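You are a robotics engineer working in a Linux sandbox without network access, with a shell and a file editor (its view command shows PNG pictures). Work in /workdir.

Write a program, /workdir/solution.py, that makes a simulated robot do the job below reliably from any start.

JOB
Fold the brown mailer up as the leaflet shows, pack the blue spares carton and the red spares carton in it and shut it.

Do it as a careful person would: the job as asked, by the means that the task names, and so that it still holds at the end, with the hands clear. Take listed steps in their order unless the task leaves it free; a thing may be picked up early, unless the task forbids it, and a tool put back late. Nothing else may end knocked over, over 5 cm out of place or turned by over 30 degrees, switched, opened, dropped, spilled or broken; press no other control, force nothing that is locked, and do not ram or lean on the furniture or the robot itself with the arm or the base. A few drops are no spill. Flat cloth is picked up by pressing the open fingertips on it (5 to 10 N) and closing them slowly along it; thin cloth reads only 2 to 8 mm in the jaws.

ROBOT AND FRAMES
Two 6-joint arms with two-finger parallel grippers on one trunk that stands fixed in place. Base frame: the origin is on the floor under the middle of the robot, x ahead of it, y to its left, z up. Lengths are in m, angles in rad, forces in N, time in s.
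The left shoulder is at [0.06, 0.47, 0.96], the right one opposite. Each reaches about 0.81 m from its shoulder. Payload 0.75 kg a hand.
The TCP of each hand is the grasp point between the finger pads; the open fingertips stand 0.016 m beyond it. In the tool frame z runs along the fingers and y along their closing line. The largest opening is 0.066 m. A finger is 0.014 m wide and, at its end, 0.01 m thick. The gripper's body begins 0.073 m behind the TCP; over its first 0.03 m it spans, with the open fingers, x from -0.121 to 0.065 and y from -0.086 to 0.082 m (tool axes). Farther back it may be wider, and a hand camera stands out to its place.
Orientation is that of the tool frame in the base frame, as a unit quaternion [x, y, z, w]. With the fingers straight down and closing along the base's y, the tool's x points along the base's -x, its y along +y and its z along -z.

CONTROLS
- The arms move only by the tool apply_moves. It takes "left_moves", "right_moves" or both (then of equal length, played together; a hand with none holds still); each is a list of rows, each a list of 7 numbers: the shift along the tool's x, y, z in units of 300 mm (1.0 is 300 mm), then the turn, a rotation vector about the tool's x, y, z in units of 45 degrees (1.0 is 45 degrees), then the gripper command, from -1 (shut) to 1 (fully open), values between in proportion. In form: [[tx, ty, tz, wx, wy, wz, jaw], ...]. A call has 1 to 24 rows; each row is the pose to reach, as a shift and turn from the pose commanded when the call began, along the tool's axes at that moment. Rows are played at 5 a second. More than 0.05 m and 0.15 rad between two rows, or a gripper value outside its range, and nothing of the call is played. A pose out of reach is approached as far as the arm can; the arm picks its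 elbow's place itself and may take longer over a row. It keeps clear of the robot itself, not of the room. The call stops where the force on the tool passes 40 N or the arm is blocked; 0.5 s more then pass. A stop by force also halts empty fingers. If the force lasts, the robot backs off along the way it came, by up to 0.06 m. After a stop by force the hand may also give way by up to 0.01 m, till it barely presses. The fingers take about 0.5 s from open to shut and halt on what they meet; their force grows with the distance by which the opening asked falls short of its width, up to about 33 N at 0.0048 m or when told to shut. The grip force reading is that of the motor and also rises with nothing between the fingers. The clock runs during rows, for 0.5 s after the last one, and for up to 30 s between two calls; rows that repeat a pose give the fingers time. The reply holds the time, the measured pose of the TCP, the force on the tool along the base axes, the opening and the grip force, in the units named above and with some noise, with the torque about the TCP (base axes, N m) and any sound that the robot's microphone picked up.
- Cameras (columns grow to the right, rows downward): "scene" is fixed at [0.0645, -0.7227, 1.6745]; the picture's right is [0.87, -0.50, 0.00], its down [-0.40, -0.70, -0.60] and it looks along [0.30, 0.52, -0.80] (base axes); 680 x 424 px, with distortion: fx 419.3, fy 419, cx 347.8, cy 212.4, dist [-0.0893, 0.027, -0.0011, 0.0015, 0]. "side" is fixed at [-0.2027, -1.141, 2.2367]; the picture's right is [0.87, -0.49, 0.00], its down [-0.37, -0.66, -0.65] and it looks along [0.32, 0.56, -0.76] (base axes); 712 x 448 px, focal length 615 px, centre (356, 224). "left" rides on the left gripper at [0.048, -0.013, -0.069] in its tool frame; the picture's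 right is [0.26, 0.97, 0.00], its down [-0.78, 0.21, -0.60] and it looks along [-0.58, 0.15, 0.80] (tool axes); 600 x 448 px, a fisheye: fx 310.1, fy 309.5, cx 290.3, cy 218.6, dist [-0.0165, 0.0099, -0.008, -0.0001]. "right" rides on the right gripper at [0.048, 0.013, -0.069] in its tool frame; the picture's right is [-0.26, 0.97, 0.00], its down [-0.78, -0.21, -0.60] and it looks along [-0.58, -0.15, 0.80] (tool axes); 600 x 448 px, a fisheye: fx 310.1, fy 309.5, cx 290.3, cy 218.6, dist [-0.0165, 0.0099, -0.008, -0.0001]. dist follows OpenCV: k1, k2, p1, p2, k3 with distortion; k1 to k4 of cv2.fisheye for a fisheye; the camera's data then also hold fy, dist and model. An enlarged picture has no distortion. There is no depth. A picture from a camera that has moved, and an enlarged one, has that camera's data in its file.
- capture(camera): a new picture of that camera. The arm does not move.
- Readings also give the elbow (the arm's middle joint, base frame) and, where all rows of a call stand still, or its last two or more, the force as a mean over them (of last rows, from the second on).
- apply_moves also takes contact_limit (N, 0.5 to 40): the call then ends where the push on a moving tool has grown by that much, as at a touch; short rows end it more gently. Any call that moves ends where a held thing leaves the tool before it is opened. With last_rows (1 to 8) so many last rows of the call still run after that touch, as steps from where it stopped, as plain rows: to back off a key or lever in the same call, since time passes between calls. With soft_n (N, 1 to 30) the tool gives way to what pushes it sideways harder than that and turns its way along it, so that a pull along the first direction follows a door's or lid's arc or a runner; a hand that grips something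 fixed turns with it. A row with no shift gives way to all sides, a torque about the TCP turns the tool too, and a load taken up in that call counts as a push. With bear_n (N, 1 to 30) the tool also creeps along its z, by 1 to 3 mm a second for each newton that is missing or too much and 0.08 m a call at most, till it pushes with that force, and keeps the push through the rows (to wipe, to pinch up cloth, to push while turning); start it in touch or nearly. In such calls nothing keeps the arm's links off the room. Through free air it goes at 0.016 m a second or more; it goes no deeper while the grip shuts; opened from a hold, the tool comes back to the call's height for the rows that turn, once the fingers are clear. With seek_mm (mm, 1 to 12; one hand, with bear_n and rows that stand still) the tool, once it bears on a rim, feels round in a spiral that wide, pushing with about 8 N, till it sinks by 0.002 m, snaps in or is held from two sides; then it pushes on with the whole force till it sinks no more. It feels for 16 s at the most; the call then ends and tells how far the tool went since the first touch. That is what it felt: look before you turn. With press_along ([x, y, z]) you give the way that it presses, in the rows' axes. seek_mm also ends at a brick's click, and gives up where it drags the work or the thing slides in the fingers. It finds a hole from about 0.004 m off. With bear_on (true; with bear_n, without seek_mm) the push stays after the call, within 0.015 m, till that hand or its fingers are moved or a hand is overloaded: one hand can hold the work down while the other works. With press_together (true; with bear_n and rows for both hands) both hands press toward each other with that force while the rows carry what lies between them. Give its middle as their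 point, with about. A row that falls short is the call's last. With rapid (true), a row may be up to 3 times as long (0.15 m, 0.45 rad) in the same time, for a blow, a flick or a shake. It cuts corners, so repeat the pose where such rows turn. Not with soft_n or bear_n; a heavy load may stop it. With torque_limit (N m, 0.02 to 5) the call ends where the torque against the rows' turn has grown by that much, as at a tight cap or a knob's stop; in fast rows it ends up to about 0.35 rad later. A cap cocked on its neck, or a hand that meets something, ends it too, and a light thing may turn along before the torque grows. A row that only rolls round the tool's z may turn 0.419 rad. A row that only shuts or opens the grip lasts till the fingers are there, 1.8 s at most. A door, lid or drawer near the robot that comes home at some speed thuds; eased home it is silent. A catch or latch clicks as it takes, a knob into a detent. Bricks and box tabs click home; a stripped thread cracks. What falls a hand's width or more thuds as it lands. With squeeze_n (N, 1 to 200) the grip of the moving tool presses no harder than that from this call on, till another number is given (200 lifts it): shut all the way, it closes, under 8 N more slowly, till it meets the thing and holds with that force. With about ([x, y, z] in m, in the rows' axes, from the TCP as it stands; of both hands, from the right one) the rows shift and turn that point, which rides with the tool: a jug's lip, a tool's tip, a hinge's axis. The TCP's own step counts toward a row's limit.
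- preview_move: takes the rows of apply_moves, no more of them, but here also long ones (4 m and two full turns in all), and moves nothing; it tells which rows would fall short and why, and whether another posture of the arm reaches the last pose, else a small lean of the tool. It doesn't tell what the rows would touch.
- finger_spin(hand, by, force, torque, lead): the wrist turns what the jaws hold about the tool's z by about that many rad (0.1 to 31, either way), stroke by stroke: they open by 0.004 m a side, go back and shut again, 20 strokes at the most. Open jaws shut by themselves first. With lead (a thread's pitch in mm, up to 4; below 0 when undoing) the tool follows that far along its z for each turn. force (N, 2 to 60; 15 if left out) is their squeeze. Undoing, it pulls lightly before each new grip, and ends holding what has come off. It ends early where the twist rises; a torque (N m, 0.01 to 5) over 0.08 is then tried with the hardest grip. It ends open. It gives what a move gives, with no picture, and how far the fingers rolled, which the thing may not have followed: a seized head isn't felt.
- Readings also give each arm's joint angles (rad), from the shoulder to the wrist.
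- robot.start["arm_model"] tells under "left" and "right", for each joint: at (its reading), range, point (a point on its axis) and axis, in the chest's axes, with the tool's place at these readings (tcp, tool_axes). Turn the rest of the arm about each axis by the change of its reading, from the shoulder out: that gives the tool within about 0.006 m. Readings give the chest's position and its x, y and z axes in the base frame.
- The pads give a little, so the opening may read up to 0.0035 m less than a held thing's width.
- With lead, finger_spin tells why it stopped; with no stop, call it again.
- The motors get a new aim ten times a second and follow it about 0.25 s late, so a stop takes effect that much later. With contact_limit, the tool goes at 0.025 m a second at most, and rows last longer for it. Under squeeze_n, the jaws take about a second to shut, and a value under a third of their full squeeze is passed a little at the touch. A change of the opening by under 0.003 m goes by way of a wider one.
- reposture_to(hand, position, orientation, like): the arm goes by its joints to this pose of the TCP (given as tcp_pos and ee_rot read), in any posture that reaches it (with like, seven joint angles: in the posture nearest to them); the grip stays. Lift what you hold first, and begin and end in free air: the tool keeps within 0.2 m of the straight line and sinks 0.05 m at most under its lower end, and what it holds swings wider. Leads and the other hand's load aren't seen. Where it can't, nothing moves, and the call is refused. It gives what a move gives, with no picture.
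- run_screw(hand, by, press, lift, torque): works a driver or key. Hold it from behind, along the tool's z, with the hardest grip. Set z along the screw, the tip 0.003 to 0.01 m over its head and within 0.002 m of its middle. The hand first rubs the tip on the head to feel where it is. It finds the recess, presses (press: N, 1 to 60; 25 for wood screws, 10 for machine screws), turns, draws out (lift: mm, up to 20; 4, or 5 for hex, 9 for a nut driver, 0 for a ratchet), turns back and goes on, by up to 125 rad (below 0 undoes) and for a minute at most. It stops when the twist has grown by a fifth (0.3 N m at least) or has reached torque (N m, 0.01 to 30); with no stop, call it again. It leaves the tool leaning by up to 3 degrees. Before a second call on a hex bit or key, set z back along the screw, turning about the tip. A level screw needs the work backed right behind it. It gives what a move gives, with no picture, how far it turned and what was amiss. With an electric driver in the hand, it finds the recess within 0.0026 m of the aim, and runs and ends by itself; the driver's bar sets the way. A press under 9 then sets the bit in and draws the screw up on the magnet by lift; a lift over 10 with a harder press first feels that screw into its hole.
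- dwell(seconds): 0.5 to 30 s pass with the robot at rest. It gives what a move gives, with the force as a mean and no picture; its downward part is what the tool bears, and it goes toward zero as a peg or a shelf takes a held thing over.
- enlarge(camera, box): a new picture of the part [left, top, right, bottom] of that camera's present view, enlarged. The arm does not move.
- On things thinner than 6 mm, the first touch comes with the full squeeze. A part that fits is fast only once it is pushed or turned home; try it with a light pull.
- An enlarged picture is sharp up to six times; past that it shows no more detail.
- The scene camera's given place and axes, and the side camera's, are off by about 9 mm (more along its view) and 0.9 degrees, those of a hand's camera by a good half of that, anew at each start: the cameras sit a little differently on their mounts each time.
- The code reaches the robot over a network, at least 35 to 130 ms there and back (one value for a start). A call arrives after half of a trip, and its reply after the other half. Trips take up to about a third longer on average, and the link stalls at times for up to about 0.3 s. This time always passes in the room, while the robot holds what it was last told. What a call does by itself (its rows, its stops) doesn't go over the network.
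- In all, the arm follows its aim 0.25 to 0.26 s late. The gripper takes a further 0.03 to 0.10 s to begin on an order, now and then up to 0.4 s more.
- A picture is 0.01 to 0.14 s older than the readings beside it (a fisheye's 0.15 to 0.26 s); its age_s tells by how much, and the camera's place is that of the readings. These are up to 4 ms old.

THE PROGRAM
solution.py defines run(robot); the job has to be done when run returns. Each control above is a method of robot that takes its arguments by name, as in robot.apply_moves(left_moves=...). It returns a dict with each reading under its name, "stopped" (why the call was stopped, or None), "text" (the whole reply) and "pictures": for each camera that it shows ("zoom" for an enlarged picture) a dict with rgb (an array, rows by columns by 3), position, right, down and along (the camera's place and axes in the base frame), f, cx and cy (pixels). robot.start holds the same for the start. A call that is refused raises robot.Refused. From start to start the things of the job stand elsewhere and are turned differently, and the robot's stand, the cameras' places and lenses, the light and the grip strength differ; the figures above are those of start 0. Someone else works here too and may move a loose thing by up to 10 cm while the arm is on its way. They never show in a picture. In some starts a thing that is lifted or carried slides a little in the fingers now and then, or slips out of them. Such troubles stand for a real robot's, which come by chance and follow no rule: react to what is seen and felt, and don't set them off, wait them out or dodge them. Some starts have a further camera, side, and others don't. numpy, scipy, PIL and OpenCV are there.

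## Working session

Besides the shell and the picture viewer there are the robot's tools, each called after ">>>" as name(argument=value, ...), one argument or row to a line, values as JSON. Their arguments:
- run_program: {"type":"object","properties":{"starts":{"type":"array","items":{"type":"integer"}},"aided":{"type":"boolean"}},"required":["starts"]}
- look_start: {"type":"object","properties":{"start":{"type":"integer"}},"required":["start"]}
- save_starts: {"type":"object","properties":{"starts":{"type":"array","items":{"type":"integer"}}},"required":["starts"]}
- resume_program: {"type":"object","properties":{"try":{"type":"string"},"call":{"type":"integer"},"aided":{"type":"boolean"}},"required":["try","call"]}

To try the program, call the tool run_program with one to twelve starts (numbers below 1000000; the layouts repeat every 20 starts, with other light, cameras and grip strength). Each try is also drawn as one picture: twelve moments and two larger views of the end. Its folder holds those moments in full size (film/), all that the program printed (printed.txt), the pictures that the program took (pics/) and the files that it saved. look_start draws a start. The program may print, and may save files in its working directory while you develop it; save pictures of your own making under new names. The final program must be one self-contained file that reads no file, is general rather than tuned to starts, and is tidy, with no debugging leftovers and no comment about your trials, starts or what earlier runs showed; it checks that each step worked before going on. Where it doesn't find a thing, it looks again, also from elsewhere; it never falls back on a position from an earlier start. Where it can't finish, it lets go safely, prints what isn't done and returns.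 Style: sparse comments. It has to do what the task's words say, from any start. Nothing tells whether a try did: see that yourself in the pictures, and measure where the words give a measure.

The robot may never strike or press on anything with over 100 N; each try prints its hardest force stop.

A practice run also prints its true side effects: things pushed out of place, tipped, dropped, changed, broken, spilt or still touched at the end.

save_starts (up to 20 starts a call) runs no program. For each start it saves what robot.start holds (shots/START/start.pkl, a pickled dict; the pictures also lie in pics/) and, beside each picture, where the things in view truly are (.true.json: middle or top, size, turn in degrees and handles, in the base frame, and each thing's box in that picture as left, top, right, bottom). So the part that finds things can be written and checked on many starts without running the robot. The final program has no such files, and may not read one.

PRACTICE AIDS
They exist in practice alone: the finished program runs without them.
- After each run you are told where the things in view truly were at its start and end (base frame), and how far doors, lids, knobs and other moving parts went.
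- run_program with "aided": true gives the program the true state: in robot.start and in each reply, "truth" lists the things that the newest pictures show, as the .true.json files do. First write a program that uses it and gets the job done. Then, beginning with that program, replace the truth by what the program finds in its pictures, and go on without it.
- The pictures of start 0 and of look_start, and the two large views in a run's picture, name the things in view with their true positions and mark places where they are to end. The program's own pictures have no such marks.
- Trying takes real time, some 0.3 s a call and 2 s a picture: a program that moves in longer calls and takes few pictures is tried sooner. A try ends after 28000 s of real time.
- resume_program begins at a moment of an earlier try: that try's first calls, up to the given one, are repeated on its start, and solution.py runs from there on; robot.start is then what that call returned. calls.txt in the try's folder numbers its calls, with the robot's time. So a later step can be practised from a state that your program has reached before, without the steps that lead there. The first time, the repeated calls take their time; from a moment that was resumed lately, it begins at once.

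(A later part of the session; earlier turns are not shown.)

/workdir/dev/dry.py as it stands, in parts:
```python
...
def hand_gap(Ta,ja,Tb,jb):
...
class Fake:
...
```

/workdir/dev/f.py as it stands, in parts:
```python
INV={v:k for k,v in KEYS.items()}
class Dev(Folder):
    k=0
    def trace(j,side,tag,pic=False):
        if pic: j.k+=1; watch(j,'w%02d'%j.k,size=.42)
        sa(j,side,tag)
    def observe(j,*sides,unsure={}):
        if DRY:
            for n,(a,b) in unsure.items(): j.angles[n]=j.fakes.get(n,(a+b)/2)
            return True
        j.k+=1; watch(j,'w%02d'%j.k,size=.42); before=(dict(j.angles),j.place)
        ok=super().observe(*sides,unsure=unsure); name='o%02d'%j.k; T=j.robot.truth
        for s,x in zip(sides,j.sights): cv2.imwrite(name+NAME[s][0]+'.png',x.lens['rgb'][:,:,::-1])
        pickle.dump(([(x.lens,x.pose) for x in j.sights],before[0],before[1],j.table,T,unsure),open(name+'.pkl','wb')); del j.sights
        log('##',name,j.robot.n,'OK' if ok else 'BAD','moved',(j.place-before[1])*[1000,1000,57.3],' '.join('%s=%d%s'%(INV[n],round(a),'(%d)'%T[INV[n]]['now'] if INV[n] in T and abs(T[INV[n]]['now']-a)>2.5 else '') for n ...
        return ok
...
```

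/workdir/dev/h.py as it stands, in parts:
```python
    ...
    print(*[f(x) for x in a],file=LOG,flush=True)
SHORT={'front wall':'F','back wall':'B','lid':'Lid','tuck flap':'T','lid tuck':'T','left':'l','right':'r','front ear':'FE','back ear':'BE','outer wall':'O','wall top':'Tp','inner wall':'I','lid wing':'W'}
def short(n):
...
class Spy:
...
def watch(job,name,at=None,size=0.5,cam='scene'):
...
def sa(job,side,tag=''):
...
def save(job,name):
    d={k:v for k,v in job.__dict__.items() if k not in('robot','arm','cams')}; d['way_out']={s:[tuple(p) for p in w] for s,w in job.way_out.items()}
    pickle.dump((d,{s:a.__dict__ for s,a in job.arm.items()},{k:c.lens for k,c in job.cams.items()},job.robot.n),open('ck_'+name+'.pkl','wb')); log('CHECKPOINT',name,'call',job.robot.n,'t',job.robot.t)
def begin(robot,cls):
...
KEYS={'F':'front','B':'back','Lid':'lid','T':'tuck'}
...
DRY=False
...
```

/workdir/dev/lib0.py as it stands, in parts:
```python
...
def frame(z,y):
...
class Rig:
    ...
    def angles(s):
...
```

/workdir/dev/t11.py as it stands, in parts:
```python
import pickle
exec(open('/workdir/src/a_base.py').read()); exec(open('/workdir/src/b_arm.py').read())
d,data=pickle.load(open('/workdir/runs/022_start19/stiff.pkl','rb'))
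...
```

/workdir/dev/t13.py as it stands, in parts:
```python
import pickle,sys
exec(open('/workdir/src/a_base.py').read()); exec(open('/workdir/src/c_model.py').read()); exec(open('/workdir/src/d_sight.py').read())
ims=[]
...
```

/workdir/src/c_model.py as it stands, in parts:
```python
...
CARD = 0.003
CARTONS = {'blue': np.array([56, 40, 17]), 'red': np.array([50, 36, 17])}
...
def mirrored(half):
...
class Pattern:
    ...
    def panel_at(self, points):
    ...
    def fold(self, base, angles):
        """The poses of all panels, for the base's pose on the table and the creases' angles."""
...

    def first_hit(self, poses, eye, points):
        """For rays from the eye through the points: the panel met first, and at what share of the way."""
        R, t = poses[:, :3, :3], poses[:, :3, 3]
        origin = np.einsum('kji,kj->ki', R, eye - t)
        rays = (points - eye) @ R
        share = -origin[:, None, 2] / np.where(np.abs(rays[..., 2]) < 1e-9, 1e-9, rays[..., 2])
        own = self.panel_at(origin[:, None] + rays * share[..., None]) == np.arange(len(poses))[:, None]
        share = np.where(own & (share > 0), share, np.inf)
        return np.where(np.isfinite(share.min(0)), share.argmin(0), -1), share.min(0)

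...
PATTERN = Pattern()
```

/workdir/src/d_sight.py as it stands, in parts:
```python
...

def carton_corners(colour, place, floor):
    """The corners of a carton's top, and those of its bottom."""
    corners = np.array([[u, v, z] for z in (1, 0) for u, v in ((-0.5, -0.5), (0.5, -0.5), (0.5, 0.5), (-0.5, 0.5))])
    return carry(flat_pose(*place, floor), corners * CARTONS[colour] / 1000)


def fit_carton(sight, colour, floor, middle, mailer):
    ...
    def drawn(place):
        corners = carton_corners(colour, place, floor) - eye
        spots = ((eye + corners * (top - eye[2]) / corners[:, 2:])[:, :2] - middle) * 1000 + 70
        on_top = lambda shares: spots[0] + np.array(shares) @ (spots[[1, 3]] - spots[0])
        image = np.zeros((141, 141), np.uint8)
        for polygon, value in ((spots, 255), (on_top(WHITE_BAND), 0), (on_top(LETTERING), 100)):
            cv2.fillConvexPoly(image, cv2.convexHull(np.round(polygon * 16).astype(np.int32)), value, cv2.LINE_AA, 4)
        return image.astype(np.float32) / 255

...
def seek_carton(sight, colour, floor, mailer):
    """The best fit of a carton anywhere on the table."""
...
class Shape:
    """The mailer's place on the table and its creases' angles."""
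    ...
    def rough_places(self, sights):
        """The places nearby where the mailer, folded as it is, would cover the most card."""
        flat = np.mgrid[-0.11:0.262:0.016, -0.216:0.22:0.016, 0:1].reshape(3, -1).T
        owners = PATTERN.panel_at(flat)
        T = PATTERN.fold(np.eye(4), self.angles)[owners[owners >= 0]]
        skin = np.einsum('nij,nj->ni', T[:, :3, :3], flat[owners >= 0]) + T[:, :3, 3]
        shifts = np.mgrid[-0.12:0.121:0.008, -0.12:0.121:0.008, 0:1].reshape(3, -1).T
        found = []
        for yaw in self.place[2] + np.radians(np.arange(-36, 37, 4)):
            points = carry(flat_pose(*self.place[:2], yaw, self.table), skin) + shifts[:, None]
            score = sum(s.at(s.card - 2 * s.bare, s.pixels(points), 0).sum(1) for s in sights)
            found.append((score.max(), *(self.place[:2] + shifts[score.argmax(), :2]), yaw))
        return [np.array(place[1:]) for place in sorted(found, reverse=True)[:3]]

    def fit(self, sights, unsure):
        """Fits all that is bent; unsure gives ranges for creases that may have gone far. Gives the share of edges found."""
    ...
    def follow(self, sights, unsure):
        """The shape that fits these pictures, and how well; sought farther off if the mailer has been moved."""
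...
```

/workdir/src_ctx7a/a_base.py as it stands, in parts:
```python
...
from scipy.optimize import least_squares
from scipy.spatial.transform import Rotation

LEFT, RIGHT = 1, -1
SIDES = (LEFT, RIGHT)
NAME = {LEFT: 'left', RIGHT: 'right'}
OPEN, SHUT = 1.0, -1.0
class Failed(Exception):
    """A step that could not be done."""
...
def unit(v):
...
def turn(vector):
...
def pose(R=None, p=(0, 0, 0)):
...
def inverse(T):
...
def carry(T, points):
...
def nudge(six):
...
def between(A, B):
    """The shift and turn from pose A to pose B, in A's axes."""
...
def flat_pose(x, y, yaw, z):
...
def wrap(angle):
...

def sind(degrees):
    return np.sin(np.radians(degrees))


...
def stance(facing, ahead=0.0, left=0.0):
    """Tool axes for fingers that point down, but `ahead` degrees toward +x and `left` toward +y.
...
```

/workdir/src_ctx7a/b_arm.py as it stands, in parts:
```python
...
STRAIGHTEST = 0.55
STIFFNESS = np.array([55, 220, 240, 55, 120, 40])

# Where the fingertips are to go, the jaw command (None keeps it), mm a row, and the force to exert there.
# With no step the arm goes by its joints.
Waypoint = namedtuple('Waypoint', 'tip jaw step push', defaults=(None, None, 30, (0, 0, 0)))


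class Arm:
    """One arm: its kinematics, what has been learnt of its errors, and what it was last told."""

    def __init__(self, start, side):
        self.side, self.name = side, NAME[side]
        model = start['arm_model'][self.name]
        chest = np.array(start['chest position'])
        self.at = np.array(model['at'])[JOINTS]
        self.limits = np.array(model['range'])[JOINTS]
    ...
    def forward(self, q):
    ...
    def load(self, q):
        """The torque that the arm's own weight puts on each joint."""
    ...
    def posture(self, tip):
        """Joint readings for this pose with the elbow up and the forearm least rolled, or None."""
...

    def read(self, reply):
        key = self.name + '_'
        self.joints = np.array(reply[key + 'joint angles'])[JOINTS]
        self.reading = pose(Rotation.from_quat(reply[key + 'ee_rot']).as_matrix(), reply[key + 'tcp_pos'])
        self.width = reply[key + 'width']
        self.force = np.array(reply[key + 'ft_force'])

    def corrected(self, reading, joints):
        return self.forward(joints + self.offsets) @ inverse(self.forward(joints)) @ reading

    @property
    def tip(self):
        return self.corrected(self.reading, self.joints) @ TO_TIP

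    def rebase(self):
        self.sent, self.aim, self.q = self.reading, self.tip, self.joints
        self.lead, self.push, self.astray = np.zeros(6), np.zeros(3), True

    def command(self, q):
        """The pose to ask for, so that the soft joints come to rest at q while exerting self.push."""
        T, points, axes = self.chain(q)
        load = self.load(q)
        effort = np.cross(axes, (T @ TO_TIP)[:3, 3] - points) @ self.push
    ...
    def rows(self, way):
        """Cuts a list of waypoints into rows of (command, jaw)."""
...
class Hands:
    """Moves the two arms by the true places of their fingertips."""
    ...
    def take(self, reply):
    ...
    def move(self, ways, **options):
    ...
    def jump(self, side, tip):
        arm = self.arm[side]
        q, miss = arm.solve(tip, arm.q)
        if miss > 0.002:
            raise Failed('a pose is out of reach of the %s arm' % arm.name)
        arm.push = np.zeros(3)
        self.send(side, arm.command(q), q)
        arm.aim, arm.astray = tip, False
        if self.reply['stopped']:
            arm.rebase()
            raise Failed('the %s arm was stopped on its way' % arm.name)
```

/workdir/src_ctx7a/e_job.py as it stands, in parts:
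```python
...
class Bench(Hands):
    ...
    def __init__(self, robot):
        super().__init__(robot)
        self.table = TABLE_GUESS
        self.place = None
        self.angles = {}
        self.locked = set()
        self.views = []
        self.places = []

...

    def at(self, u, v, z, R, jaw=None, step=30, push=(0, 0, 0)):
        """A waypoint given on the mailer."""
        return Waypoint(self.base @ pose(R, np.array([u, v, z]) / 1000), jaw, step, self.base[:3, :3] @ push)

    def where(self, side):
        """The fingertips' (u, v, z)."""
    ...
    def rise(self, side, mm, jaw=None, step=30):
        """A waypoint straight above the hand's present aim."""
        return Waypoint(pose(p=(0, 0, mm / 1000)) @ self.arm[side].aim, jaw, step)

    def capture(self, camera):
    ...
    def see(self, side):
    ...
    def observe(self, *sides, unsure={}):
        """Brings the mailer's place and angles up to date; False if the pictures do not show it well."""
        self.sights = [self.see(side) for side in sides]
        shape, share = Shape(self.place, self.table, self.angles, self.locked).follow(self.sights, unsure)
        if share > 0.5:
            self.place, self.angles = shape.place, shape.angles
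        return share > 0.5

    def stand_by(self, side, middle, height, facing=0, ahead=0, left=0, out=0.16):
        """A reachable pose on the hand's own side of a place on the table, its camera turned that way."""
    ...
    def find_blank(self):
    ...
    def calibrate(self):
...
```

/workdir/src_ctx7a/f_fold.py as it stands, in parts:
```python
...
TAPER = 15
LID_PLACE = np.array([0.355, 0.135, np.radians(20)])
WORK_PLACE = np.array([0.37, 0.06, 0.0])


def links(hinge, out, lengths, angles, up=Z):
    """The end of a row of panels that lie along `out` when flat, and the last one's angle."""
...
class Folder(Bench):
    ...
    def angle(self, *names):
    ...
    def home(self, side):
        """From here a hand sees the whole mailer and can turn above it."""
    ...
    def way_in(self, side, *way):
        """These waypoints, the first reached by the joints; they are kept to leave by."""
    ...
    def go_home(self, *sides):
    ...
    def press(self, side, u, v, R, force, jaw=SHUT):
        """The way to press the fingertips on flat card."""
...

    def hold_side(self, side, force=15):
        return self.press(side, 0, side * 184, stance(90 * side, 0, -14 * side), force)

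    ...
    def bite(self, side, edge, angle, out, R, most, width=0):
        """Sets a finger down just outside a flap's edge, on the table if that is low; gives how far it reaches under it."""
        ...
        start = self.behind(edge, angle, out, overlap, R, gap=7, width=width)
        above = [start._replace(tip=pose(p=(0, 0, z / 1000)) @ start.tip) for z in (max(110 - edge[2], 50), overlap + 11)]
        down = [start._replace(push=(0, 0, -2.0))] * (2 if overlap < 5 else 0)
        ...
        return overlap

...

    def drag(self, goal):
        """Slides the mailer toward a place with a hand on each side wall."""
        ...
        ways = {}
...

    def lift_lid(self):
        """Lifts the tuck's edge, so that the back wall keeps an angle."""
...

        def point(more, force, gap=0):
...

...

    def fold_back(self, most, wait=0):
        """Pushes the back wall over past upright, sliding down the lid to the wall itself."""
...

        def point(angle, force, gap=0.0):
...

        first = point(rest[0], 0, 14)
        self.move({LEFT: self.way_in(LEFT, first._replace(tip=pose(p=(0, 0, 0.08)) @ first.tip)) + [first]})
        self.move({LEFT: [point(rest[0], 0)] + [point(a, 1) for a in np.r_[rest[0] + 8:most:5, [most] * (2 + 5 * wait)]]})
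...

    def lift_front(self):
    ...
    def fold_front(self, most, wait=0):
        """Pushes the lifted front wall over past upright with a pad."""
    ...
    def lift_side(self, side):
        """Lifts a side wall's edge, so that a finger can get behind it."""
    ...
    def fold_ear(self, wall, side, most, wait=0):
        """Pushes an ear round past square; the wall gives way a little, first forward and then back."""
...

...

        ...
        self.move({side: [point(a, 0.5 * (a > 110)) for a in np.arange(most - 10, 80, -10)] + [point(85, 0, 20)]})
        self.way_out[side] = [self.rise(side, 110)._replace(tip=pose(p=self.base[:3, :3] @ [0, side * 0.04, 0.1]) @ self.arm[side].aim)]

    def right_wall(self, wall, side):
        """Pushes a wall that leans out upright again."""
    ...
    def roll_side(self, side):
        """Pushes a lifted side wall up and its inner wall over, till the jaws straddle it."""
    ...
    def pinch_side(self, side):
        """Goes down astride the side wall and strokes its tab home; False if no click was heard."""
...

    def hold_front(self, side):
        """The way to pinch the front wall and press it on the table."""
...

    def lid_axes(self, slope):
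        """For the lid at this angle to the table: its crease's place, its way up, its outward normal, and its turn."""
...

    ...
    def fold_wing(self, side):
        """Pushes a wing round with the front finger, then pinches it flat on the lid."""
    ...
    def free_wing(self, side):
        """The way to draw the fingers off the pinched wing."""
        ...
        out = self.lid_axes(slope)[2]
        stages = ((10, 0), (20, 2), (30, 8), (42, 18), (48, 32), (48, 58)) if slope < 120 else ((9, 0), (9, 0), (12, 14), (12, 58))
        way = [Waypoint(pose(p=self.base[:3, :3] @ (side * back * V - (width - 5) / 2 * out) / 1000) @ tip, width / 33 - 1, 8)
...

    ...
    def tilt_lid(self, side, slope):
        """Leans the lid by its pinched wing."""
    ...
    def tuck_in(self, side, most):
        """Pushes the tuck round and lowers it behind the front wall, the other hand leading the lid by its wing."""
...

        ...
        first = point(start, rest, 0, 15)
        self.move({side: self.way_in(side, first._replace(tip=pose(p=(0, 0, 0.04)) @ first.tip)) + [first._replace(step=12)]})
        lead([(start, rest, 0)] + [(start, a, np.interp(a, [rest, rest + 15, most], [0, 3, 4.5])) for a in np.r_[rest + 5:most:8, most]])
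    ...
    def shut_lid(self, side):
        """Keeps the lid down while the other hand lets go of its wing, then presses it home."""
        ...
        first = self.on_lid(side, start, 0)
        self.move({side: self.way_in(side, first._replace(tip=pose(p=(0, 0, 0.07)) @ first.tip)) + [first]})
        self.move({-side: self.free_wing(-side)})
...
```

```bash
cd /workdir && python3 - <<'E'
def sub(p,pairs):
    s=open(p).read()
    for a,b in pairs:
        assert a in s,(p,a)
        s=s.replace(a,b)
    open(p,'w').write(s)
sub('src/a_base.py',[("from scipy.spatial.transform","from scipy.spatial import cKDTree\nfrom scipy.spatial.transform"),
("def sind(",'''def apart(start, goal):
    """The shift and turn from one (x, y, yaw) to another."""
    return np.r_[(goal - start)[:2], wrap(goal[2] - start[2])]


def near(a, b, mm, degrees):
    return np.linalg.norm(apart(a, b)[:2]) < mm / 1000 and abs(apart(a, b)[2]) < np.radians(degrees)


def raised(tip, mm):
    return pose(p=(0, 0, mm / 1000)) @ tip


def sind(''')])
sub('src/b_arm.py',[("    def read(self, reply):",'''    def reaches(self, tip):
        q = self.posture(tip)
        return q is not None and q[2] > STRAIGHTEST + 0.02

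    def read(self, reply):'''),
("class Arm:",'''def hand_gap(tip, width, points):
    """How many mm a hand, its jaws that many mm open, keeps from these points."""
    fingers = [[(-x, -width / 2 - y, low), (x, width / 2 + y, high)] for x, y, low, high in FINGER]
    boxes, local = np.vstack([BODY, fingers])[:, :, None], carry(inverse(tip), points) * 1000
    return np.linalg.norm(np.maximum(np.maximum(boxes[:, 0] - local, local - boxes[:, 1]), 0), axis=2).min()


class Arm:'''),
("STIFFNESS = np.array([55, 220, 240, 55, 120, 40])\n",'''STIFFNESS = np.array([55, 220, 240, 55, 120, 40])
# In mm from the fingertips: boxes round the rail, wrist and cameras; a finger's half width and thickness by stretches.
BODY = np.array([[(-32, -86, -116), (32, 86, -89)], [(-36, -35, -231), (36, 35, -89)],
                 [(-121, -24, -151), (-30, 24, -104)], [(38, -22, -108), (65, 22, -82)]])
FINGER = [(7, 10, -16, 0), (11, 14, -36, -16), (17, 21, -58, -36), (25, 28, -89, -58)]
''')])
sub('src/c_model.py',[("    def first_hit(",'''    def skin(self, poses, spacing=0.008):
        """Points all over the folded card."""
        flat = np.mgrid[-0.108:0.262:spacing, -0.216:0.217:spacing, 0:1].reshape(3, -1).T
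        owners = self.panel_at(flat)
        T = poses[owners[owners >= 0]]
        return np.einsum('nij,nj->ni', T[:, :3, :3], flat[owners >= 0]) + T[:, :3, 3]

    def first_hit(''')])
sub('src/d_sight.py',[('''        flat = np.mgrid[-0.11:0.262:0.016, -0.216:0.22:0.016, 0:1].reshape(3, -1).T
        owners = PATTERN.panel_at(flat)
        T = PATTERN.fold(np.eye(4), self.angles)[owners[owners >= 0]]
        skin = np.einsum('nij,nj->ni', T[:, :3, :3], flat[owners >= 0]) + T[:, :3, 3]
''','''        skin = PATTERN.skin(PATTERN.fold(np.eye(4), self.angles), 0.016)
'''),
('''def carton_corners(colour, place, floor):
    """The corners of a carton's top, and those of its bottom."""
    corners = np.array([[u, v, z] for z in (1, 0) for u, v in ((-0.5, -0.5), (0.5, -0.5), (0.5, 0.5), (-0.5, 0.5))])
    return carry(flat_pose(*place, floor), corners * CARTONS[colour] / 1000)
''','''def carton_points(colour, place, floor, count=5):
    """A grid of points on a carton's top, and then on its bottom."""
    across = np.linspace(-0.5, 0.5, count)
    shares = np.array([(u, v, z) for z in (1, 0) for v in across for u in across])
    return carry(flat_pose(*place, floor), shares * CARTONS[colour] / 1000)
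'''),("carton_corners(colour, place, floor) - eye","carton_points(colour, place, floor, 2) - eye"),("spots[[1, 3]]","spots[1:3]")])
sub('src/e_job.py',[("    def at(self, u, v",'''    @property
    def poses(self):
        return PATTERN.fold(self.base, self.angles)

    def at(self, u, v'''),("Waypoint(pose(p=(0, 0, mm / 1000)) @ self.arm[side].aim, jaw, step)","Waypoint(raised(self.arm[side].aim, mm), jaw, step)"),
("        self.views = []\n","        self.sights = []\n        self.views = []\n")])
s=open('src/f_fold.py').read()
drag=s[s.index("    def drag("):s.index("    def lift_lid")]
hf=s[s.index("    def hold_front("):s.index("    def lid_axes")]
sub('src/f_fold.py',[(drag,""),
('''LID_PLACE = np.array([0.355, 0.135, np.radians(20)])
WORK_PLACE = np.array([0.37, 0.06, 0.0])
''',''),
('''        arm = self.arm[side]
        spot = carry(self.base, [-0.02, side * 0.2, 0.175])
        spot[0] = max(spot[0], 0.3)
        return Waypoint(pose(self.base[:3, :3] @ stance(-90 * side), spot), OPEN, None)
''','''        frame, shoulder = flat_pose(*self.place[:2], np.clip(wrap(self.place[2]), -0.35, 0.35), self.table), self.arm[side].shoulder
        spot = carry(frame, [-0.02, side * 0.2, 0.175])
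        spot[0] = max(spot[0], 0.3)
        away = (spot - shoulder)[:2]
        spot[:2] = shoulder[:2] + unit(away) * min(np.linalg.norm(away), 0.56)
        return Waypoint(pose(frame[:3, :3] @ stance(-90 * side), spot), OPEN, None)
'''),
("    def hold_side(",'''    def hold_middle(self, side):
        return self.press(side, -5, -5, stance(43, 18, 17), 20)

    def hold_rear(self, side):
        return self.press(side, 32, 0, stance(90, -8, -22), 22)

    def hold_side('''),
(hf,'''    def hold_front(self, side, facing=None, force=8):
        """The way to pinch the front wall and press it on the table."""
        front = min(float(self.angle('front')), 89)
        R, jaw = stance(facing or 90 * side, 90 - front, -8 * side), 0.1
        grip = lambda reach, *more, **rest: self.at(*links(np.array([-51.5, side * 12, 1.5]), -U, [reach], [front])[0], R, *more, **rest)
        way = self.way_in(side, grip(150, jaw), grip(80), grip(32, step=15))
        self.way_out[side] = [grip(32, jaw)] * 3 + self.way_out[side]
        return way + [grip(32)] + [grip(32, SHUT)] * 4 + [grip(32, push=-force * Z)]

'''),
("start._replace(tip=pose(p=(0, 0, z / 1000)) @ start.tip)","start._replace(tip=raised(start.tip, z))"),
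("pose(p=(0, 0, 0.08)) @ first.tip","raised(first.tip, 80)"),("pose(p=(0, 0, 0.04)) @ first.tip","raised(first.tip, 40)"),("pose(p=(0, 0, 0.07)) @ first.tip","raised(first.tip, 70)"),
("self.rise(side, 110)._replace(tip=pose(p=self.base[:3, :3] @ [0, side * 0.04, 0.1]) @ self.arm[side].aim)","Waypoint(pose(p=self.base[:3, :3] @ [0, side * 0.04, 0.1]) @ self.arm[side].aim)"),
("((9, 0), (9, 0), (12, 14), (12, 58))","((9, 0), (9, 0), (12, 14), (12, 30), (6, 58))"),
])
E
cat > src/g_pack.py <<'E'


# ---------------------------------------------------------------- the cartons

GRASP_LEAN = 15
SURE = 0.45


class Packer(Folder):
    """Finds, slides, picks and stows the cartons."""

    def __init__(self, robot):
        super().__init__(robot)
        self.cartons = {}

    def inside(self, place):
        u, v, _ = carry(inverse(self.base), [*place[:2], self.table]) * 1000
        return bool(self.locked) and abs(u) < 53 and abs(v) < 90

    def note_carton(self, colour, sights):
        share, place = max((seek_carton(sight, colour, self.table, self.poses) for sight in sights), key=lambda fit: fit[0])
        if share > SURE:
            self.cartons[colour] = place
        return share > SURE

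    def find_carton(self, colour):
        """Looks for a carton with one camera after another, and from several places."""
        if self.note_carton(colour, [self.see(RIGHT)]):
            return
        for side, middle in ((RIGHT, (0.55, -0.1)), (LEFT, (0.55, 0.12)), (RIGHT, self.place[:2]), (LEFT, self.place[:2]),
                             (RIGHT, (0.62, -0.2)), (RIGHT, (0.3, -0.15)), (LEFT, (0.4, 0.3))):
            spot = Waypoint(self.stand_by(side, np.array(middle), 0.25, out=0.1), OPEN, None)
            self.move({side: self.way_in(side, spot) + [Waypoint()] * 2})
            found = self.note_carton(colour, [self.see(side)]) or self.note_carton(colour, [self.capture('scene')])
            self.go_home(side)
            if found:
                return
        raise Failed('the %s carton was not found' % colour)

    def obstacles(self, colour):
        others = [carton_points(other, place, self.table) for other, place in self.cartons.items() if other != colour]
        return np.vstack([PATTERN.skin(self.poses), *others])

    def hover(self, side, colour, aim, jaw):
        """Goes over the carton and looks; False if it is no longer there. `aim` gives the fingers' pose on it."""
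        self.move({side: self.way_in(side, Waypoint(raised(aim(), 170), OPEN)) + [Waypoint(raised(aim(), 60))] * 3})
        for _ in range(2):
            before = self.cartons[colour]
            if not self.note_carton(colour, [self.see(side)]):
                break
            shift = apart(before, self.cartons[colour]) * [1, 1, 0]
            if np.linalg.norm(shift) > 0.035 or abs(np.sin(self.cartons[colour][2] - before[2])) > 0.3:
                self.go_home(side)
                return False
            self.move({side: [Waypoint(raised(aim(), 40), jaw)] * 3})
            if np.linalg.norm(shift) < 0.012:
                return True
        self.go_home(side)
        self.find_carton(colour)
        return False

    def pressing(self, side, spot, facing):
        """Shut fingertips on top of a carton at this spot, leaning out as far as the reach needs."""
        away = spot[:2] - self.arm[side].shoulder[:2]
        lean = np.interp(np.linalg.norm(away), [0.54, 0.69, 0.735], [0, 33, 50])
        R = turn([0, 0, np.arctan2(away[1], away[0])]) @ stance(facing, lean)
        edge = np.abs(R[2, :2]) @ [0.007, 0.009]
        return pose(R, [*(spot[:2] + unit(away) * edge), self.table + 0.018 + edge])

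    def plan_slide(self, colour, wanted):
        """The hand, its facing and the nearest wanted spot to which it can slide the carton; or None."""
        start, things = self.cartons[colour][:2], self.obstacles(colour)
        low = cKDTree(things[things[:, 2] < self.table + 0.025, :2])
        spots = np.mgrid[0.28:0.645:0.01, min(start[1], -0.11):0.31:0.01].reshape(2, -1).T
        spots = spots[wanted(spots) & (low.query(spots)[0] > 0.045)]
        spots = spots[np.argsort(np.linalg.norm(spots - start, axis=1))]
        for side in sorted(SIDES, key=lambda side: np.linalg.norm(start - self.arm[side].shoulder[:2])):
            for spot in spots:
                path = np.linspace(start, spot, 9)
                if (np.linalg.norm(path - self.arm[side].shoulder[:2], axis=1).max() > 0.735
                        or low.query(path)[0].min() < min(0.036, low.query(start)[0] - 0.002)):
                    continue
                for facing in (0, 50, -50, 90, -90):
                    tips = [self.pressing(side, point, facing) for point in path[::2]]
                    ends = [raised(tip, mm) for tip in tips[::4] for mm in (60, 115, 170)]
                    if (all(hand_gap(tip, 0, things) > 10 for tip in tips + ends[3:])
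                            and all(hand_gap(tip, 66, things) > 10 for tip in ends[:3])
                            and all(self.arm[side].posture(tip) is not None for tip in (tips[0], tips[-1], ends[2]))):
                        return side, facing, spot
        return None

    def slide(self, colour, side, facing, spot):
        aim = lambda: self.pressing(side, self.cartons[colour], facing)
        if not self.hover(side, colour, aim, SHUT):
            return
        start = self.cartons[colour][:2]
        push = np.r_[2 * unit(spot - start), -5]
        path = np.linspace(start, spot, int(np.linalg.norm(spot - start) / 0.012) + 2)
        self.move({side: [Waypoint(raised(aim(), 10), step=15), Waypoint(aim(), step=4), Waypoint(push=-5 * Z), Waypoint()._replace(push=-5 * Z)]
                   + [Waypoint(self.pressing(side, point, facing), push=push) for point in path] + [Waypoint(push=-5 * Z)]})
        self.trace(side, 'slid', True)
        self.cartons[colour] = np.r_[spot, self.cartons[colour][2]]
        self.move({side: [self.rise(side, 0), self.rise(side, 12, step=4), self.rise(side, 70, OPEN)] + [Waypoint()] * 3})
        seen = self.note_carton(colour, [self.see(side)])
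        self.way_out[side] = [self.rise(side, 100)]
        self.go_home(side)
        if not seen:
            self.find_carton(colour)

    def grasping(self, colour, heading):
        """Fingers across the carton's short side, leaning along it toward the end nearest to this heading."""
        x, y, yaw = self.cartons[colour]
        R = turn([0, 0, yaw + np.pi * (np.cos(yaw - heading) < 0)]) @ stance(180, GRASP_LEAN)
        floor = self.table + CARD * self.inside(self.cartons[colour])
        return pose(R, np.array([x, y, floor + 0.011]) + 0.0065 * R[:, 2])

    def route(self, side, grasp, v):
        """The poses that carry a carton from its grasp to over its place in the mailer."""
        over = lambda u, v, z: self.at(u, v, z, stance(180, GRASP_LEAN)).tip
        if self.inside(grasp[:3, 3]):
            return [raised(grasp, 4), over(-8, v, 12)]
        return [raised(grasp, 28), over(-30, side * 165, 84), over(-10, v, 84), over(-8, v, 24)]

    def plan_pick(self, colour, v):
        """A hand and heading with which the carton can be picked and carried as it lies; or None."""
        things, yaw = self.obstacles(colour), self.cartons[colour][2]
        for side in (RIGHT, LEFT):
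            for heading in sorted((yaw, yaw + np.pi), key=lambda heading: -np.cos(heading - self.place[2])):
                grasp = self.grasping(colour, heading)
                route = self.route(side, grasp, v)
                if self.inside(self.cartons[colour]):
                    clear = np.cos(heading - self.place[2]) > 0.85
                else:
                    way = [route[0] @ nudge(between(*route[:2]) * share) for share in np.linspace(0, 1, 8)]
                    clear = (np.cos(heading - self.place[2]) > -0.35 and all(hand_gap(tip, 50, things) > 10 for tip in way)
                             and all(hand_gap(raised(grasp, mm), 60, things) > 6 for mm in (0, 60, 115, 170)))
                if clear and all(self.arm[side].reaches(tip) for tip in (grasp, route[-1])):
                    return side, heading
        return None

    def stow(self, colour, side, heading, v):
        """Picks the carton and sets it down in the mailer; if it slips, it is left where it lands."""
        arm, width = self.arm[side], CARTONS[colour][1]
        aim = lambda: self.grasping(colour, heading)
        holds = lambda: abs(arm.width * 1000 - width + 1) < 5
        if not self.hover(side, colour, aim, (width + 19) / 33 - 1):
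            return
        self.move({side: [Waypoint(raised(aim(), 18), step=12), Waypoint(aim(), step=5), Waypoint()] + [Waypoint(jaw=SHUT)] * 5})
        self.trace(side, 'grasp', True)
        route = self.route(side, aim(), v)
        for way in ([Waypoint(route[0], step=8)], [Waypoint(tip, step=16) for tip in route[1:]],
                    [self.at(-8, v, 9, stance(180, GRASP_LEAN), step=4), Waypoint(push=-Z)]):
            if not (holds() and self.move({side: way}, carrying=True)):
                break
            self.trace(side, 'carry', True)
        self.move({side: [Waypoint(jaw=(width + 12) / 33 - 1)] * 4})
        self.move({side: [self.rise(side, 15, step=5), self.rise(side, max(95 - self.where(side)[2], 15), step=15)] + [Waypoint(jaw=OPEN)] * 3})
        sights = [self.see(side)]
        seen = {other: self.note_carton(other, sights) for other in CARTONS if other == colour or self.inside(self.cartons[other])}
        spot = self.where(side)
        self.way_out[side] = [Waypoint(pose(p=self.base[:3, :3] @ [-0.01, 0, 0.05]) @ arm.aim)]
        self.go_home(side)
        if not seen[colour]:
            self.find_carton(colour)

    def stowed(self, colour):
        """Whether the carton lies in the mailer, clear of where the wings and the tuck come down."""
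        u, v, _ = carry(inverse(self.base), carton_points(colour, self.cartons[colour], self.table)).T * 1000
        return self.inside(self.cartons[colour]) and u.min() > -47 and np.abs(v).max() < 70
E
cat > src/h_run.py <<'E'


# ---------------------------------------------------------------- the job

LID_PLACE, FRONT_PLACE, WORK_PLACE, PACK_PLACE, SHUT_PLACE = np.array(
    [(0.355, 0.135, 20), (0.385, 0.125, 20), (0.37, 0.06, 0), (0.35, 0.07, 45), (0.375, 0.06, 8)]) * [1, 1, np.pi / 180]
TURNING_SPOT, BLANK_MIDDLE = np.array([0.425, 0.125]), np.array([0.038, 0, 0])
LOCKED = {'outer': 89.5, 'top': 81.5, 'inner': 98, 'front ear': 89.5, 'back ear': 89.5}
ENDS = ('back', 'front')


def stages(place, goal):
    """The places on the way to a goal; a blank that faces the wrong way is first turned round in the open."""
    yaw, way = wrap(place[2]), []
    while abs(yaw) > 0.75 and abs(yaw - goal[2]) > 0.4:
        yaw -= np.clip(yaw - goal[2], -0.95, 0.95)
        way.append(np.r_[TURNING_SPOT - (turn([0, 0, yaw]) @ BLANK_MIDDLE)[:2], yaw])
    return way + [goal]


def swept(route, angles, more=np.zeros((0, 3))):
    """Points of the table that the mailer, and further points that go with it, pass over."""
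    skin = np.vstack([PATTERN.skin(PATTERN.fold(np.eye(4), angles)), more])
    places = [a + apart(a, b) * share for a, b in zip(route, route[1:]) for share in np.linspace(0, 1, 12)]
    return np.vstack([carry(flat_pose(*place, 0), skin[skin[:, 2] < 0.025])[:, :2] for place in places])


def folding_room():
    fingers = np.mgrid[-0.036:0.01:0.008, -0.28:0.281:0.008, 0:1].reshape(3, -1).T
    upright = dict(front=80, back=80)
    return np.vstack([swept([LID_PLACE, FRONT_PLACE], {}), swept([FRONT_PLACE, WORK_PLACE], upright),
                      swept([WORK_PLACE] * 2, upright, fingers)])


class Job(Packer):
    """The steps in their order, each checked and tried again where it did not take."""

    def __init__(self, robot):
        super().__init__(robot)
        self.hold = None

    def until(self, done, attempt, trouble, tries=4):
        for _ in range(tries):
            if done():
                return
            attempt()
        if not done():
            raise Failed(trouble)

    def look(self, *sides, unsure={}):
        """Observes with these hands; if that fails, from higher up and with all loose creases in doubt."""
        if self.observe(*sides, unsure=unsure):
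            return
        doubt = {name: (angle - 30, angle + 30) for name, angle in self.angles.items() if name not in self.locked}
        for ahead in (0.0, -0.04, 0.06):
            self.move({side: [Waypoint(pose(p=(ahead, 0, 0.06)) @ self.home(side).tip, OPEN)] * 3 for side in sides})
            if self.observe(*sides, unsure={**doubt, **unsure}):
                return
        raise Failed('the mailer could not be made out')

    def back_off(self, side, unsure={}):
        self.go_home(side)
        self.look(side, unsure=unsure)

    def let_go(self):
        if self.hold:
            side, self.hold = self.hold[0], None
            self.go_home(side)
            self.look(*SIDES)

    def secure(self, place, side, grip):
        """Has one hand hold the mailer by this grip, near the place where the next stroke needs it."""
        def take_hold():
            self.let_go()
            self.bring(place)
            self.hold = (side, grip.__name__, self.place)
            self.move({side: grip(side)})
            self.look(-side)

        self.until(lambda: self.hold and self.hold[:2] == (side, grip.__name__) and near(self.place, self.hold[2], 10, 6),
                   take_hold, 'the mailer could not be held')

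    # ------------------------------------------------------------ moving things about

    def bring(self, goal):
        def move_on():
            route = [self.place, *stages(self.place, goal)]
            self.make_room(route)
            if near(self.place, route[0], 10, 5):
                self.shift(goal) if self.locked else self.drag(route[1], len(route) > 2)
                self.look(*SIDES)

        self.until(lambda: near(self.place, goal, 16, 6), move_on, 'the mailer could not be moved', 7)

    def make_room(self, route):
        """Slides the cartons out of the mailer's way."""
        room = cKDTree(np.vstack([swept(route, self.angles)] + ([] if self.locked else [folding_room()])))
        for colour in CARTONS:
            if not self.note_carton(colour, self.sights) and colour not in self.cartons:
                self.find_carton(colour)
        for colour in list(CARTONS) * 3:
            place = self.cartons[colour]
            if not self.inside(place) and room.query(carton_points(colour, place, 0)[:, :2])[0].min() < 0.009:
                plan = self.plan_slide(colour, lambda spots: room.query(spots)[0] > 0.052)
                if plan:
                    self.slide(colour, *plan)
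                    self.look(*SIDES)

    def tow(self, sides, goal, pull, force):
        """Takes the mailer along with the hands that are on it."""
        start, change, base = self.place, apart(self.place, goal), self.base
        count = int(np.linalg.norm(change * [1, 1, 0.2]) / 0.012) + 2
        moves = [flat_pose(*(start + change * k / count), self.table) @ inverse(base) for k in range(count + 1)]
        ways = {}
        for side in sides:
            tips = [T @ self.arm[side].aim for T in moves]
            ways[side] = [Waypoint(B, push=pull * unit((B - A)[:3, 3] + 1e-9) - force * Z) for A, B in zip(tips, tips[1:])]
            self.way_out[side] = [point._replace(tip=moves[-1] @ point.tip) for point in self.way_out[side]]
        self.move(ways)
        self.place = start + change

    def drag(self, goal, turning):
        """Slides the blank with two hands: on its side walls, or for a turn on whatever lies left and right."""
        def grip(side):
            if not turning:
                return self.hold_side(side, 6)
            midway = flat_pose(*(self.place + apart(self.place, goal) / 2), 0)
            wanted = carry(inverse(midway), carry(midway, BLANK_MIDDLE) + [-0.02, side * 0.19, 0])[:2] * 1000
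            spots = np.array(mirrored([(0, 184), (0, 122), (-85, 68), (80, 68), (180, 60), (235, 40)]))
            u, v = spots[np.linalg.norm(spots - wanted, axis=1).argmin()]
            return self.press(side, u, v, midway[:3, :3].T @ stance(90 * side, 6, -16 * side), 6)

        self.move({side: grip(side) for side in SIDES})
        self.tow(SIDES, goal, 2.5, 6)
        self.move({side: [self.rise(side, 0), self.rise(side, 12, step=4), self.rise(side, 135)] for side in SIDES})
        self.way_out = {side: [] for side in SIDES}
        self.go_home(*SIDES)

    def shift(self, goal):
        """Slides the box by its pinched front wall."""
        walls = [carry(flat_pose(*place, 0), [-0.05, 0, 0])[:2] for place in (self.place, goal)]
        side = min(SIDES, key=lambda side: np.linalg.norm(walls - self.arm[side].shoulder[:2], axis=1).max())
        self.move({side: self.hold_front(side, -90, 2)})
        if self.arm[side].width > 0.0005:
            self.tow([side], goal, 0.7, 2)
        self.go_home(*SIDES)

    # ------------------------------------------------------------ the leaflet's steps

    def get_ready(self):
        self.find_blank()
        self.calibrate()
        self.go_home(*SIDES)
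        self.look(*SIDES)
        self.make_room([self.place, *stages(self.place, LID_PLACE)])

    def start_back(self):
        def attempt():
            self.secure(LID_PLACE, RIGHT, self.hold_middle)
            self.lift_lid()
            self.angles = dict(back=0, lid=2, tuck=0) | self.angles
            self.back_off(LEFT, {'back': (-2, 45)})

        self.until(lambda: self.angle('back') > 16, attempt, 'the back wall would not lift')

    def raise_front(self):
        def attempt():
            self.secure(FRONT_PLACE, LEFT, self.hold_rear)
            self.lift_front() if self.angle('front') < 18 else self.fold_front(146, 8)
            self.angles.setdefault('front', 0)
            self.back_off(RIGHT, {'front': (-2, 100)})

        self.until(lambda: self.angle('front') > 68, attempt, 'the front wall would not stand', 8)
        self.angles |= {('front ear', side): -12 for side in SIDES}

    def raise_back(self):
        def attempt():
            self.secure(FRONT_PLACE, RIGHT, self.hold_side)
            self.fold_back(155, 6)
            self.angles |= {('back ear', side): -12 for side in SIDES} | dict(lid=4)
            self.back_off(LEFT, {'back': (10, 100)})

        self.until(lambda: self.angle('back') > 68, attempt, 'the back wall would not stand')

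    def turn_in_ears(self, sides=SIDES):
        def attempt():
            self.secure(WORK_PLACE, -side, self.hold_side)
            self.fold_ear(wall, side, 158, 3)
            self.back_off(side, {wall: (55, 95), (wall + ' ear', side): (-20, 115)})

        for side in sides:
            for wall in ENDS:
                self.until(lambda: self.angle((wall + ' ear', side)) > 78, attempt, 'an ear would not stay in')

    def square_ends(self):
        def attempt():
            self.secure(WORK_PLACE, LEFT, self.hold_side)
            self.right_wall(wall, RIGHT)
            self.back_off(RIGHT, {wall: (55, 95)})

        for wall in ENDS:
            self.until(lambda: self.angle(wall) > 82.5, attempt, 'the %s wall would not stand upright' % wall)

    def lock_side(self, side):
        outer, top, inner = (('outer', side), ('top', side), ('inner', side))

        def lift():
            self.secure(WORK_PLACE, -side, self.hold_base)
            self.lift_side(side)
            self.angles = {outer: 0, top: 3, inner: 1} | self.angles
            self.back_off(side, {outer: (-2, 45)})

        self.until(lambda: self.angle(outer) > 10, lift, 'the %s wall would not lift' % NAME[side], 5)
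        self.secure(WORK_PLACE, -side, self.hold_base)
        self.roll_side(side)
        self.hold = None
        self.go_home(-side)
        if not self.pinch_side(side):
            raise Failed('the %s wall did not lock' % NAME[side])
        self.angles |= {(name, side): angle for name, angle in LOCKED.items()}
        self.locked |= {(name, side) for name in LOCKED}
        self.go_home(side)
        self.look(*SIDES)

    def lock_right(self):
        self.lock_side(RIGHT)

    def lock_left(self):
        self.lock_side(LEFT)

    def fetch(self, colour):
        """Slides a carton to where the right hand can pick it, or at least reach it."""
        things = self.obstacles(colour)
        high, low = cKDTree(things[things[:, 2] > self.table + 0.07, :2]), cKDTree(things[:, :2])
        start, shoulder = self.cartons[colour][:2], self.arm[RIGHT].shoulder[:2]

        def handy(spots):
            return ((np.linalg.norm(spots - shoulder, axis=1) < 0.565) & (high.query(spots)[0] > 0.125)
                    & (low.query(spots)[0] > 0.065) & (np.linalg.norm(spots - start, axis=1) > 0.02))

        def nearer(spots):
            return np.linalg.norm(spots - shoulder, axis=1) < min(np.linalg.norm(start - shoulder) - 0.04, 0.7)

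        plan = self.plan_slide(colour, handy) or self.plan_slide(colour, nearer)
        if plan:
            self.slide(colour, *plan)
        return plan

    def slot(self, colour):
        """The place along the box for a carton: the end that the other has left free."""
        for other, place in self.cartons.items():
            if other != colour and self.inside(place):
                return -32 * np.sign(carry(inverse(self.base), [*place[:2], 0])[1])
        return 32

    def pack(self):
        def attempt():
            self.bring(PACK_PLACE)
            waiting = [colour for colour in CARTONS if not self.stowed(colour)]
            plans = {colour: self.plan_pick(colour, self.slot(colour)) for colour in waiting}
            ready = [colour for colour in waiting if plans[colour]]
            if ready:
                self.stow(ready[0], *plans[ready[0]], self.slot(ready[0]))
            elif not any(self.fetch(colour) for colour in waiting if not self.inside(self.cartons[colour])):
                raise Failed('the %s carton is out of reach' % waiting[0])
            self.look(*SIDES)

        self.until(lambda: all(self.stowed(colour) for colour in CARTONS), attempt, 'the cartons could not be packed', 14)

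    def turn_in_wing(self):
        def attempt():
            self.secure(SHUT_PLACE, RIGHT, self.hold_front)
            self.fold_wing(LEFT)
            self.move({LEFT: [Waypoint()] * 15})
            self.move({LEFT: self.free_wing(LEFT)})
            self.angles[wing] = 100
            self.back_off(LEFT, {wing: (0, 125)})

        wing = ('wing', LEFT)
        self.until(lambda: self.angle(wing) > 92, attempt, 'the left wing would not stay in')

    def shut(self):
        self.secure(SHUT_PLACE, LEFT, self.hold_front)
        self.fold_wing(RIGHT)
        self.angles['wing', RIGHT] = 172
        self.hold = None
        self.go_home(LEFT)

        def attempt():
            self.tilt_lid(RIGHT, 130)
            self.look(LEFT)
            self.tuck_in(LEFT, 118)
            self.back_off(LEFT, {'tuck': (20, 115)})

        self.until(lambda: self.angle('tuck') > 90, attempt, 'the tuck would not go in')
        self.shut_lid(LEFT)
        self.angles |= {'lid': 90, 'tuck': 90, ('wing', RIGHT): 101}
        self.go_home(LEFT)
        self.look(*SIDES)

    def steps(self):
        return [self.get_ready, self.start_back, self.raise_front, self.raise_back, self.turn_in_ears, self.square_ends,
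                self.lock_right, self.lock_left, self.pack, self.turn_in_wing, self.shut]
E
sed -i '/spot = self.where(side)/d' src/g_pack.py
python3 - <<'E'
p='/workdir/dev/f.py'; s=open(p).read()
s=s[:s.index('class Dev(')]+'''TRUE={}
def cstr(j):
    o=''
    for c in CARTONS:
        t=j.robot.truth.get(c+'sparescarton')
        if t: o+=' %s[%.0f %.0f %.0f %.0f t%s]'%(c[0],*np.array(t['centre'])*1000,t['yaw'],t.get('tilt'))
    return o
class Dev(Job):
    k=0; fakes={}
    def trace(j,side,tag,pic=False):
        if DRY: return
        if pic:
            j.k+=1; mine=tag in('slid','grasp','carry')
            watch(j,'w%03d'%j.k,at=j.where(side) if mine else None,size=.3 if mine else .45)
        sa(j,side,tag+(cstr(j) if pic and mine else ''))
    def observe(j,*sides,unsure={}):
        if DRY:
            j.sights=[]
            for n,(a,b) in unsure.items(): j.angles[n]=j.fake(n)
            return True
        j.k+=1; watch(j,'w%03d'%j.k,size=.5); before=(dict(j.angles),j.place); t=_time.process_time()
        ok=super().observe(*sides,unsure=unsure); name='o%03d'%j.k; T=j.robot.truth
        for s,x in zip(sides,j.sights): cv2.imwrite(name+NAME[s][0]+'.png',x.lens['rgb'][:,:,::-1])
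        pickle.dump(([(x.lens,x.pose) for x in j.sights],before[0],before[1],j.table,T,unsure,set(j.locked)),open(name+'.pkl','wb'))
        m=T.get('brownmailer'); err=' err %.0f %.0f %.0f'%(*((np.array(m['centre'][:2])-j.place[:2])*1000),np.degrees(wrap(np.radians(m['yaw']+90)-j.place[2])))+(' TILT%s'%m['tilt'] if m['tilt'] else '') if m else ''
        show=[n for n in KEYS.values() if n not in j.locked or abs(T.get(INV[n],{'now':j.angles[n]})['now']-j.angles[n])>5]
        log('##',name,j.robot.n,'OK' if ok else 'BAD','%.2f'%j.share,'at',(j.place*[1000,1000,57.3]).round().astype(int).tolist(),'moved',(apart(before[1],j.place)*[1000,1000,57.3]).round().astype(int).tolist(),err,' '.join('%s=%d%s'%(INV[n],round(a),'(%d)'%T[INV[n]]['now'] if INV[n] in T and abs(T[INV[n]]['now']-a)>3.5 else '') for n,a in sorted([(n,j.angles.get(n,0)) for n in show],key=lambda x:INV[x[0]]) if abs(a)>2.5 or abs(T.get(INV[n],{'now':0})['now'])>3.5))
        return ok
    def note_carton(j,colour,sights):
        if DRY: j.cartons.setdefault(colour,TRUE[colour]); return True
        ok=super().note_carton(colour,sights); t=j.robot.truth.get(colour+'sparescarton'); j.k+=1
        if len(sights)==1: cv2.imwrite('c%03d.png'%j.k,sights[0].lens['rgb'][:,:,::-1])
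        pickle.dump(([(x.lens,x.pose) for x in sights],colour,j.place,j.table,dict(j.angles),t),open('c%03d.pkl'%j.k,'wb'))
        log('   c%03d'%j.k,colour,ok,*(((j.cartons[colour]*[1000,1000,57.3]).round(),)if ok else()),'true',t and (np.array(t['centre'])*1000,t['yaw'],t.get('tilt')))
        return ok
    def go(j,first=None,last=None):
        names=[s.__name__ for s in j.steps()]
        for s in j.steps()[names.index(first) if first else 0:names.index(last)+1 if last else None]:
            if s.__name__ not in(first,'get_ready'): save(j,s.__name__)
            log('==',s.__name__)
            try: s()
            except Failed as e:
                log('FAILED',str(e),'t',j.robot.t); print('FAILED',s.__name__,e); return False
        log('DONE t',j.robot.t,'calls',j.robot.n); return True
for _n in('drag','shift','slide','stow','find_carton','lift_lid','lift_front','fold_front','fold_back','fold_ear','right_wall','lift_side','roll_side','pinch_side','fold_wing','tuck_in','shut_lid'):
    def _w(n):
        f=getattr(Job,n)
        def g(j,*a): log(' >',n,*[x*1000 if isinstance(x,np.ndarray) else x for x in a]); return f(j,*a)
        return g
    setattr(Dev,_n,_w(_n))
def dev(robot,run,name):
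    j=load(robot,Dev,run,name); j.sights=[]
    for k,v in dict(locked=set(),cartons={},hold=None).items(): j.__dict__.setdefault(k,v)
    return j
'''
open(p,'w').write(s)
p='/workdir/dev/h.py'; s=open(p).read()
s=s.replace("if k not in('robot','arm','cams')}; d['way_out']","if k not in('robot','arm','cams','sights')}; d['way_out']")
s=s.replace("SHORT={'front wall'","SHORT={'front wall'")
open(p,'w').write(s)
p='/workdir/src/e_job.py'; s=open(p).read()
s=s.replace("""        shape, share = Shape(self.place, self.table, self.angles, self.locked).follow(self.sights, unsure)
        if share > 0.5:
            self.place, self.angles = shape.place, shape.angles
        return share > 0.5
""","""        shape, self.share = Shape(self.place, self.table, self.angles, self.locked).follow(self.sights, unsure)
        if self.share > 0.5:
            self.place, self.angles = shape.place, shape.angles
        return self.share > 0.5
""")
open(p,'w').write(s)
E
cat > dev/all.py <<'E'
def run(robot):
    j=begin(robot,Dev); j.go()
E
cat > dev/dry2.py <<'E'
"""dry run of the whole job on saved starts. usage: dry2.py start [v]"""
import sys,json,glob
A=sys.argv[1:]; sys.argv=sys.argv[:1]; __name__='x'
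exec(open('/workdir/dev/dry.py').read())
def truth(s):
    T={}
    for f in glob.glob('/workdir/shots/%d/**/*.true.json'%s,recursive=True):
        d=json.load(open(f)); d=d if isinstance(d,list) else d.get('things',d)
        for t in d: T[t['name']]=t
    return T
def fake(j,n):
    k=n if isinstance(n,str) else n[0]; a=j.angles.get(n,0)
    return {'back':25 if a<16 else 86 if a<50 else 76 if j.angles.get(('back ear',RIGHT),0)<50 or j.last=='fold_ear' else 87,'front':30 if a<16 else 87 if j.last!='fold_ear' else 72,'front ear':96,'back ear':93,'outer':18,'wing':101,'tuck':103}[k]
Dev.fake=fake; Dev.capture=Dev.see=lambda *a:None
VERB='v' in A; _play=play; _log=log
def log(*a):
    if a[0]==' >': J.last=a[1]
    if VERB or a[0] in('FAILED',) or a[1] in('slide','stow','shift') or (a[1]=='drag' and a[3]): print('  #',*[np.round(x).astype(int).tolist() if isinstance(x,np.ndarray) else round(x,2) if isinstance(x,float) else x for x in a])
def quiet(j,rows,**o):
    for s in rows:
        a=j.arm[s]; a.sent=rows[s][-1][0] if rows[s][-1] else a.sent; a.joints=a.q.copy(); a.reading=a.forward(a.q); a.width=(a.jaw+1)*.033; a.trace=[]
    return True
def play2(j,rows,**o):
    r=(_play if VERB and (len(A)<3 or j.stage in A[2:]) else quiet)(j,rows)
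    for s in rows:
        if j.arm[s].jaw==SHUT: j.arm[s].width=.003 if j.last!='stow' else .037
    if j.last=='pinch_side': j.clicks+=1
    return r
Hands.play=play2; play=play2
_stow=Dev.stow
def stow(j,c,side,h,v):
    _stow(j,c,side,h,v); j.cartons[c]=np.r_[carry(j.base,[-.01,v/1000,0])[:2],j.place[2]]
Dev.stow=stow
def main(s,moved=None):
    global J
    T=truth(s); Fake.start=pickle.load(open('/workdir/shots/%d/start.pkl'%s,'rb')); J=j=Dev(Spy(Fake())); j.last=''; j.stage='get_ready'
    for c in CARTONS: t=T[c+' spares carton']; TRUE[c]=np.r_[t['centre'][:2],np.radians(t['yaw'])]
    M=T['brown mailer']; j.place=np.r_[M['centre'][:2],wrap(np.radians(M['yaw']+90))]
    j.find_blank=j.calibrate=lambda:None; print('start',s,j.place.round(2),*[TRUE[c].round(2) for c in CARTONS])
    for st in j.steps():
        j.stage=st.__name__
        if VERB: print('==',j.stage)
        try: st()
        except Failed as e:
            print('  FAILED',j.stage,j.last,e); break
for s in (range(20) if A[0]=='all' else [int(x) for x in A[0].split(',')]): main(s)
E
dev/mk.sh all; time python3 dev/dry2.py 19,8,6 2>&1 | cut -c1-200
```

```text
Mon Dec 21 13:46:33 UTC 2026
start 19 [0.35 0.02 0.44] [ 0.62 -0.11  2.74] [ 0.52 -0.14 -0.66]
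JJJJJJJJJJJJJJJJJJJJJJJJJJJJ  #  > shift [350, 70, 785]
JJTraceback (most recent call last):
  File "/workdir/dev/dry2.py", line 46, in <module>
    for s in (range(20) if A[0]=='all' else [int(x) for x in A[0].split(',')]): main(s)
                                                                                ~~~~^^^
  File "/workdir/dev/dry2.py", line 43, in main
    try: st()
         ~~^^
  File "<string>", line 1710, in pack
  File "<string>", line 1488, in until
  File "<string>", line 1702, in attempt
  File "<string>", line 1409, in plan_pick
  File "<string>", line 1409, in <genexpr>
TypeError: hand_gap() missing 1 required positional argument: 'jb'
real	0m11.605s
user	0m11.388s
sys	0m0.277s
```

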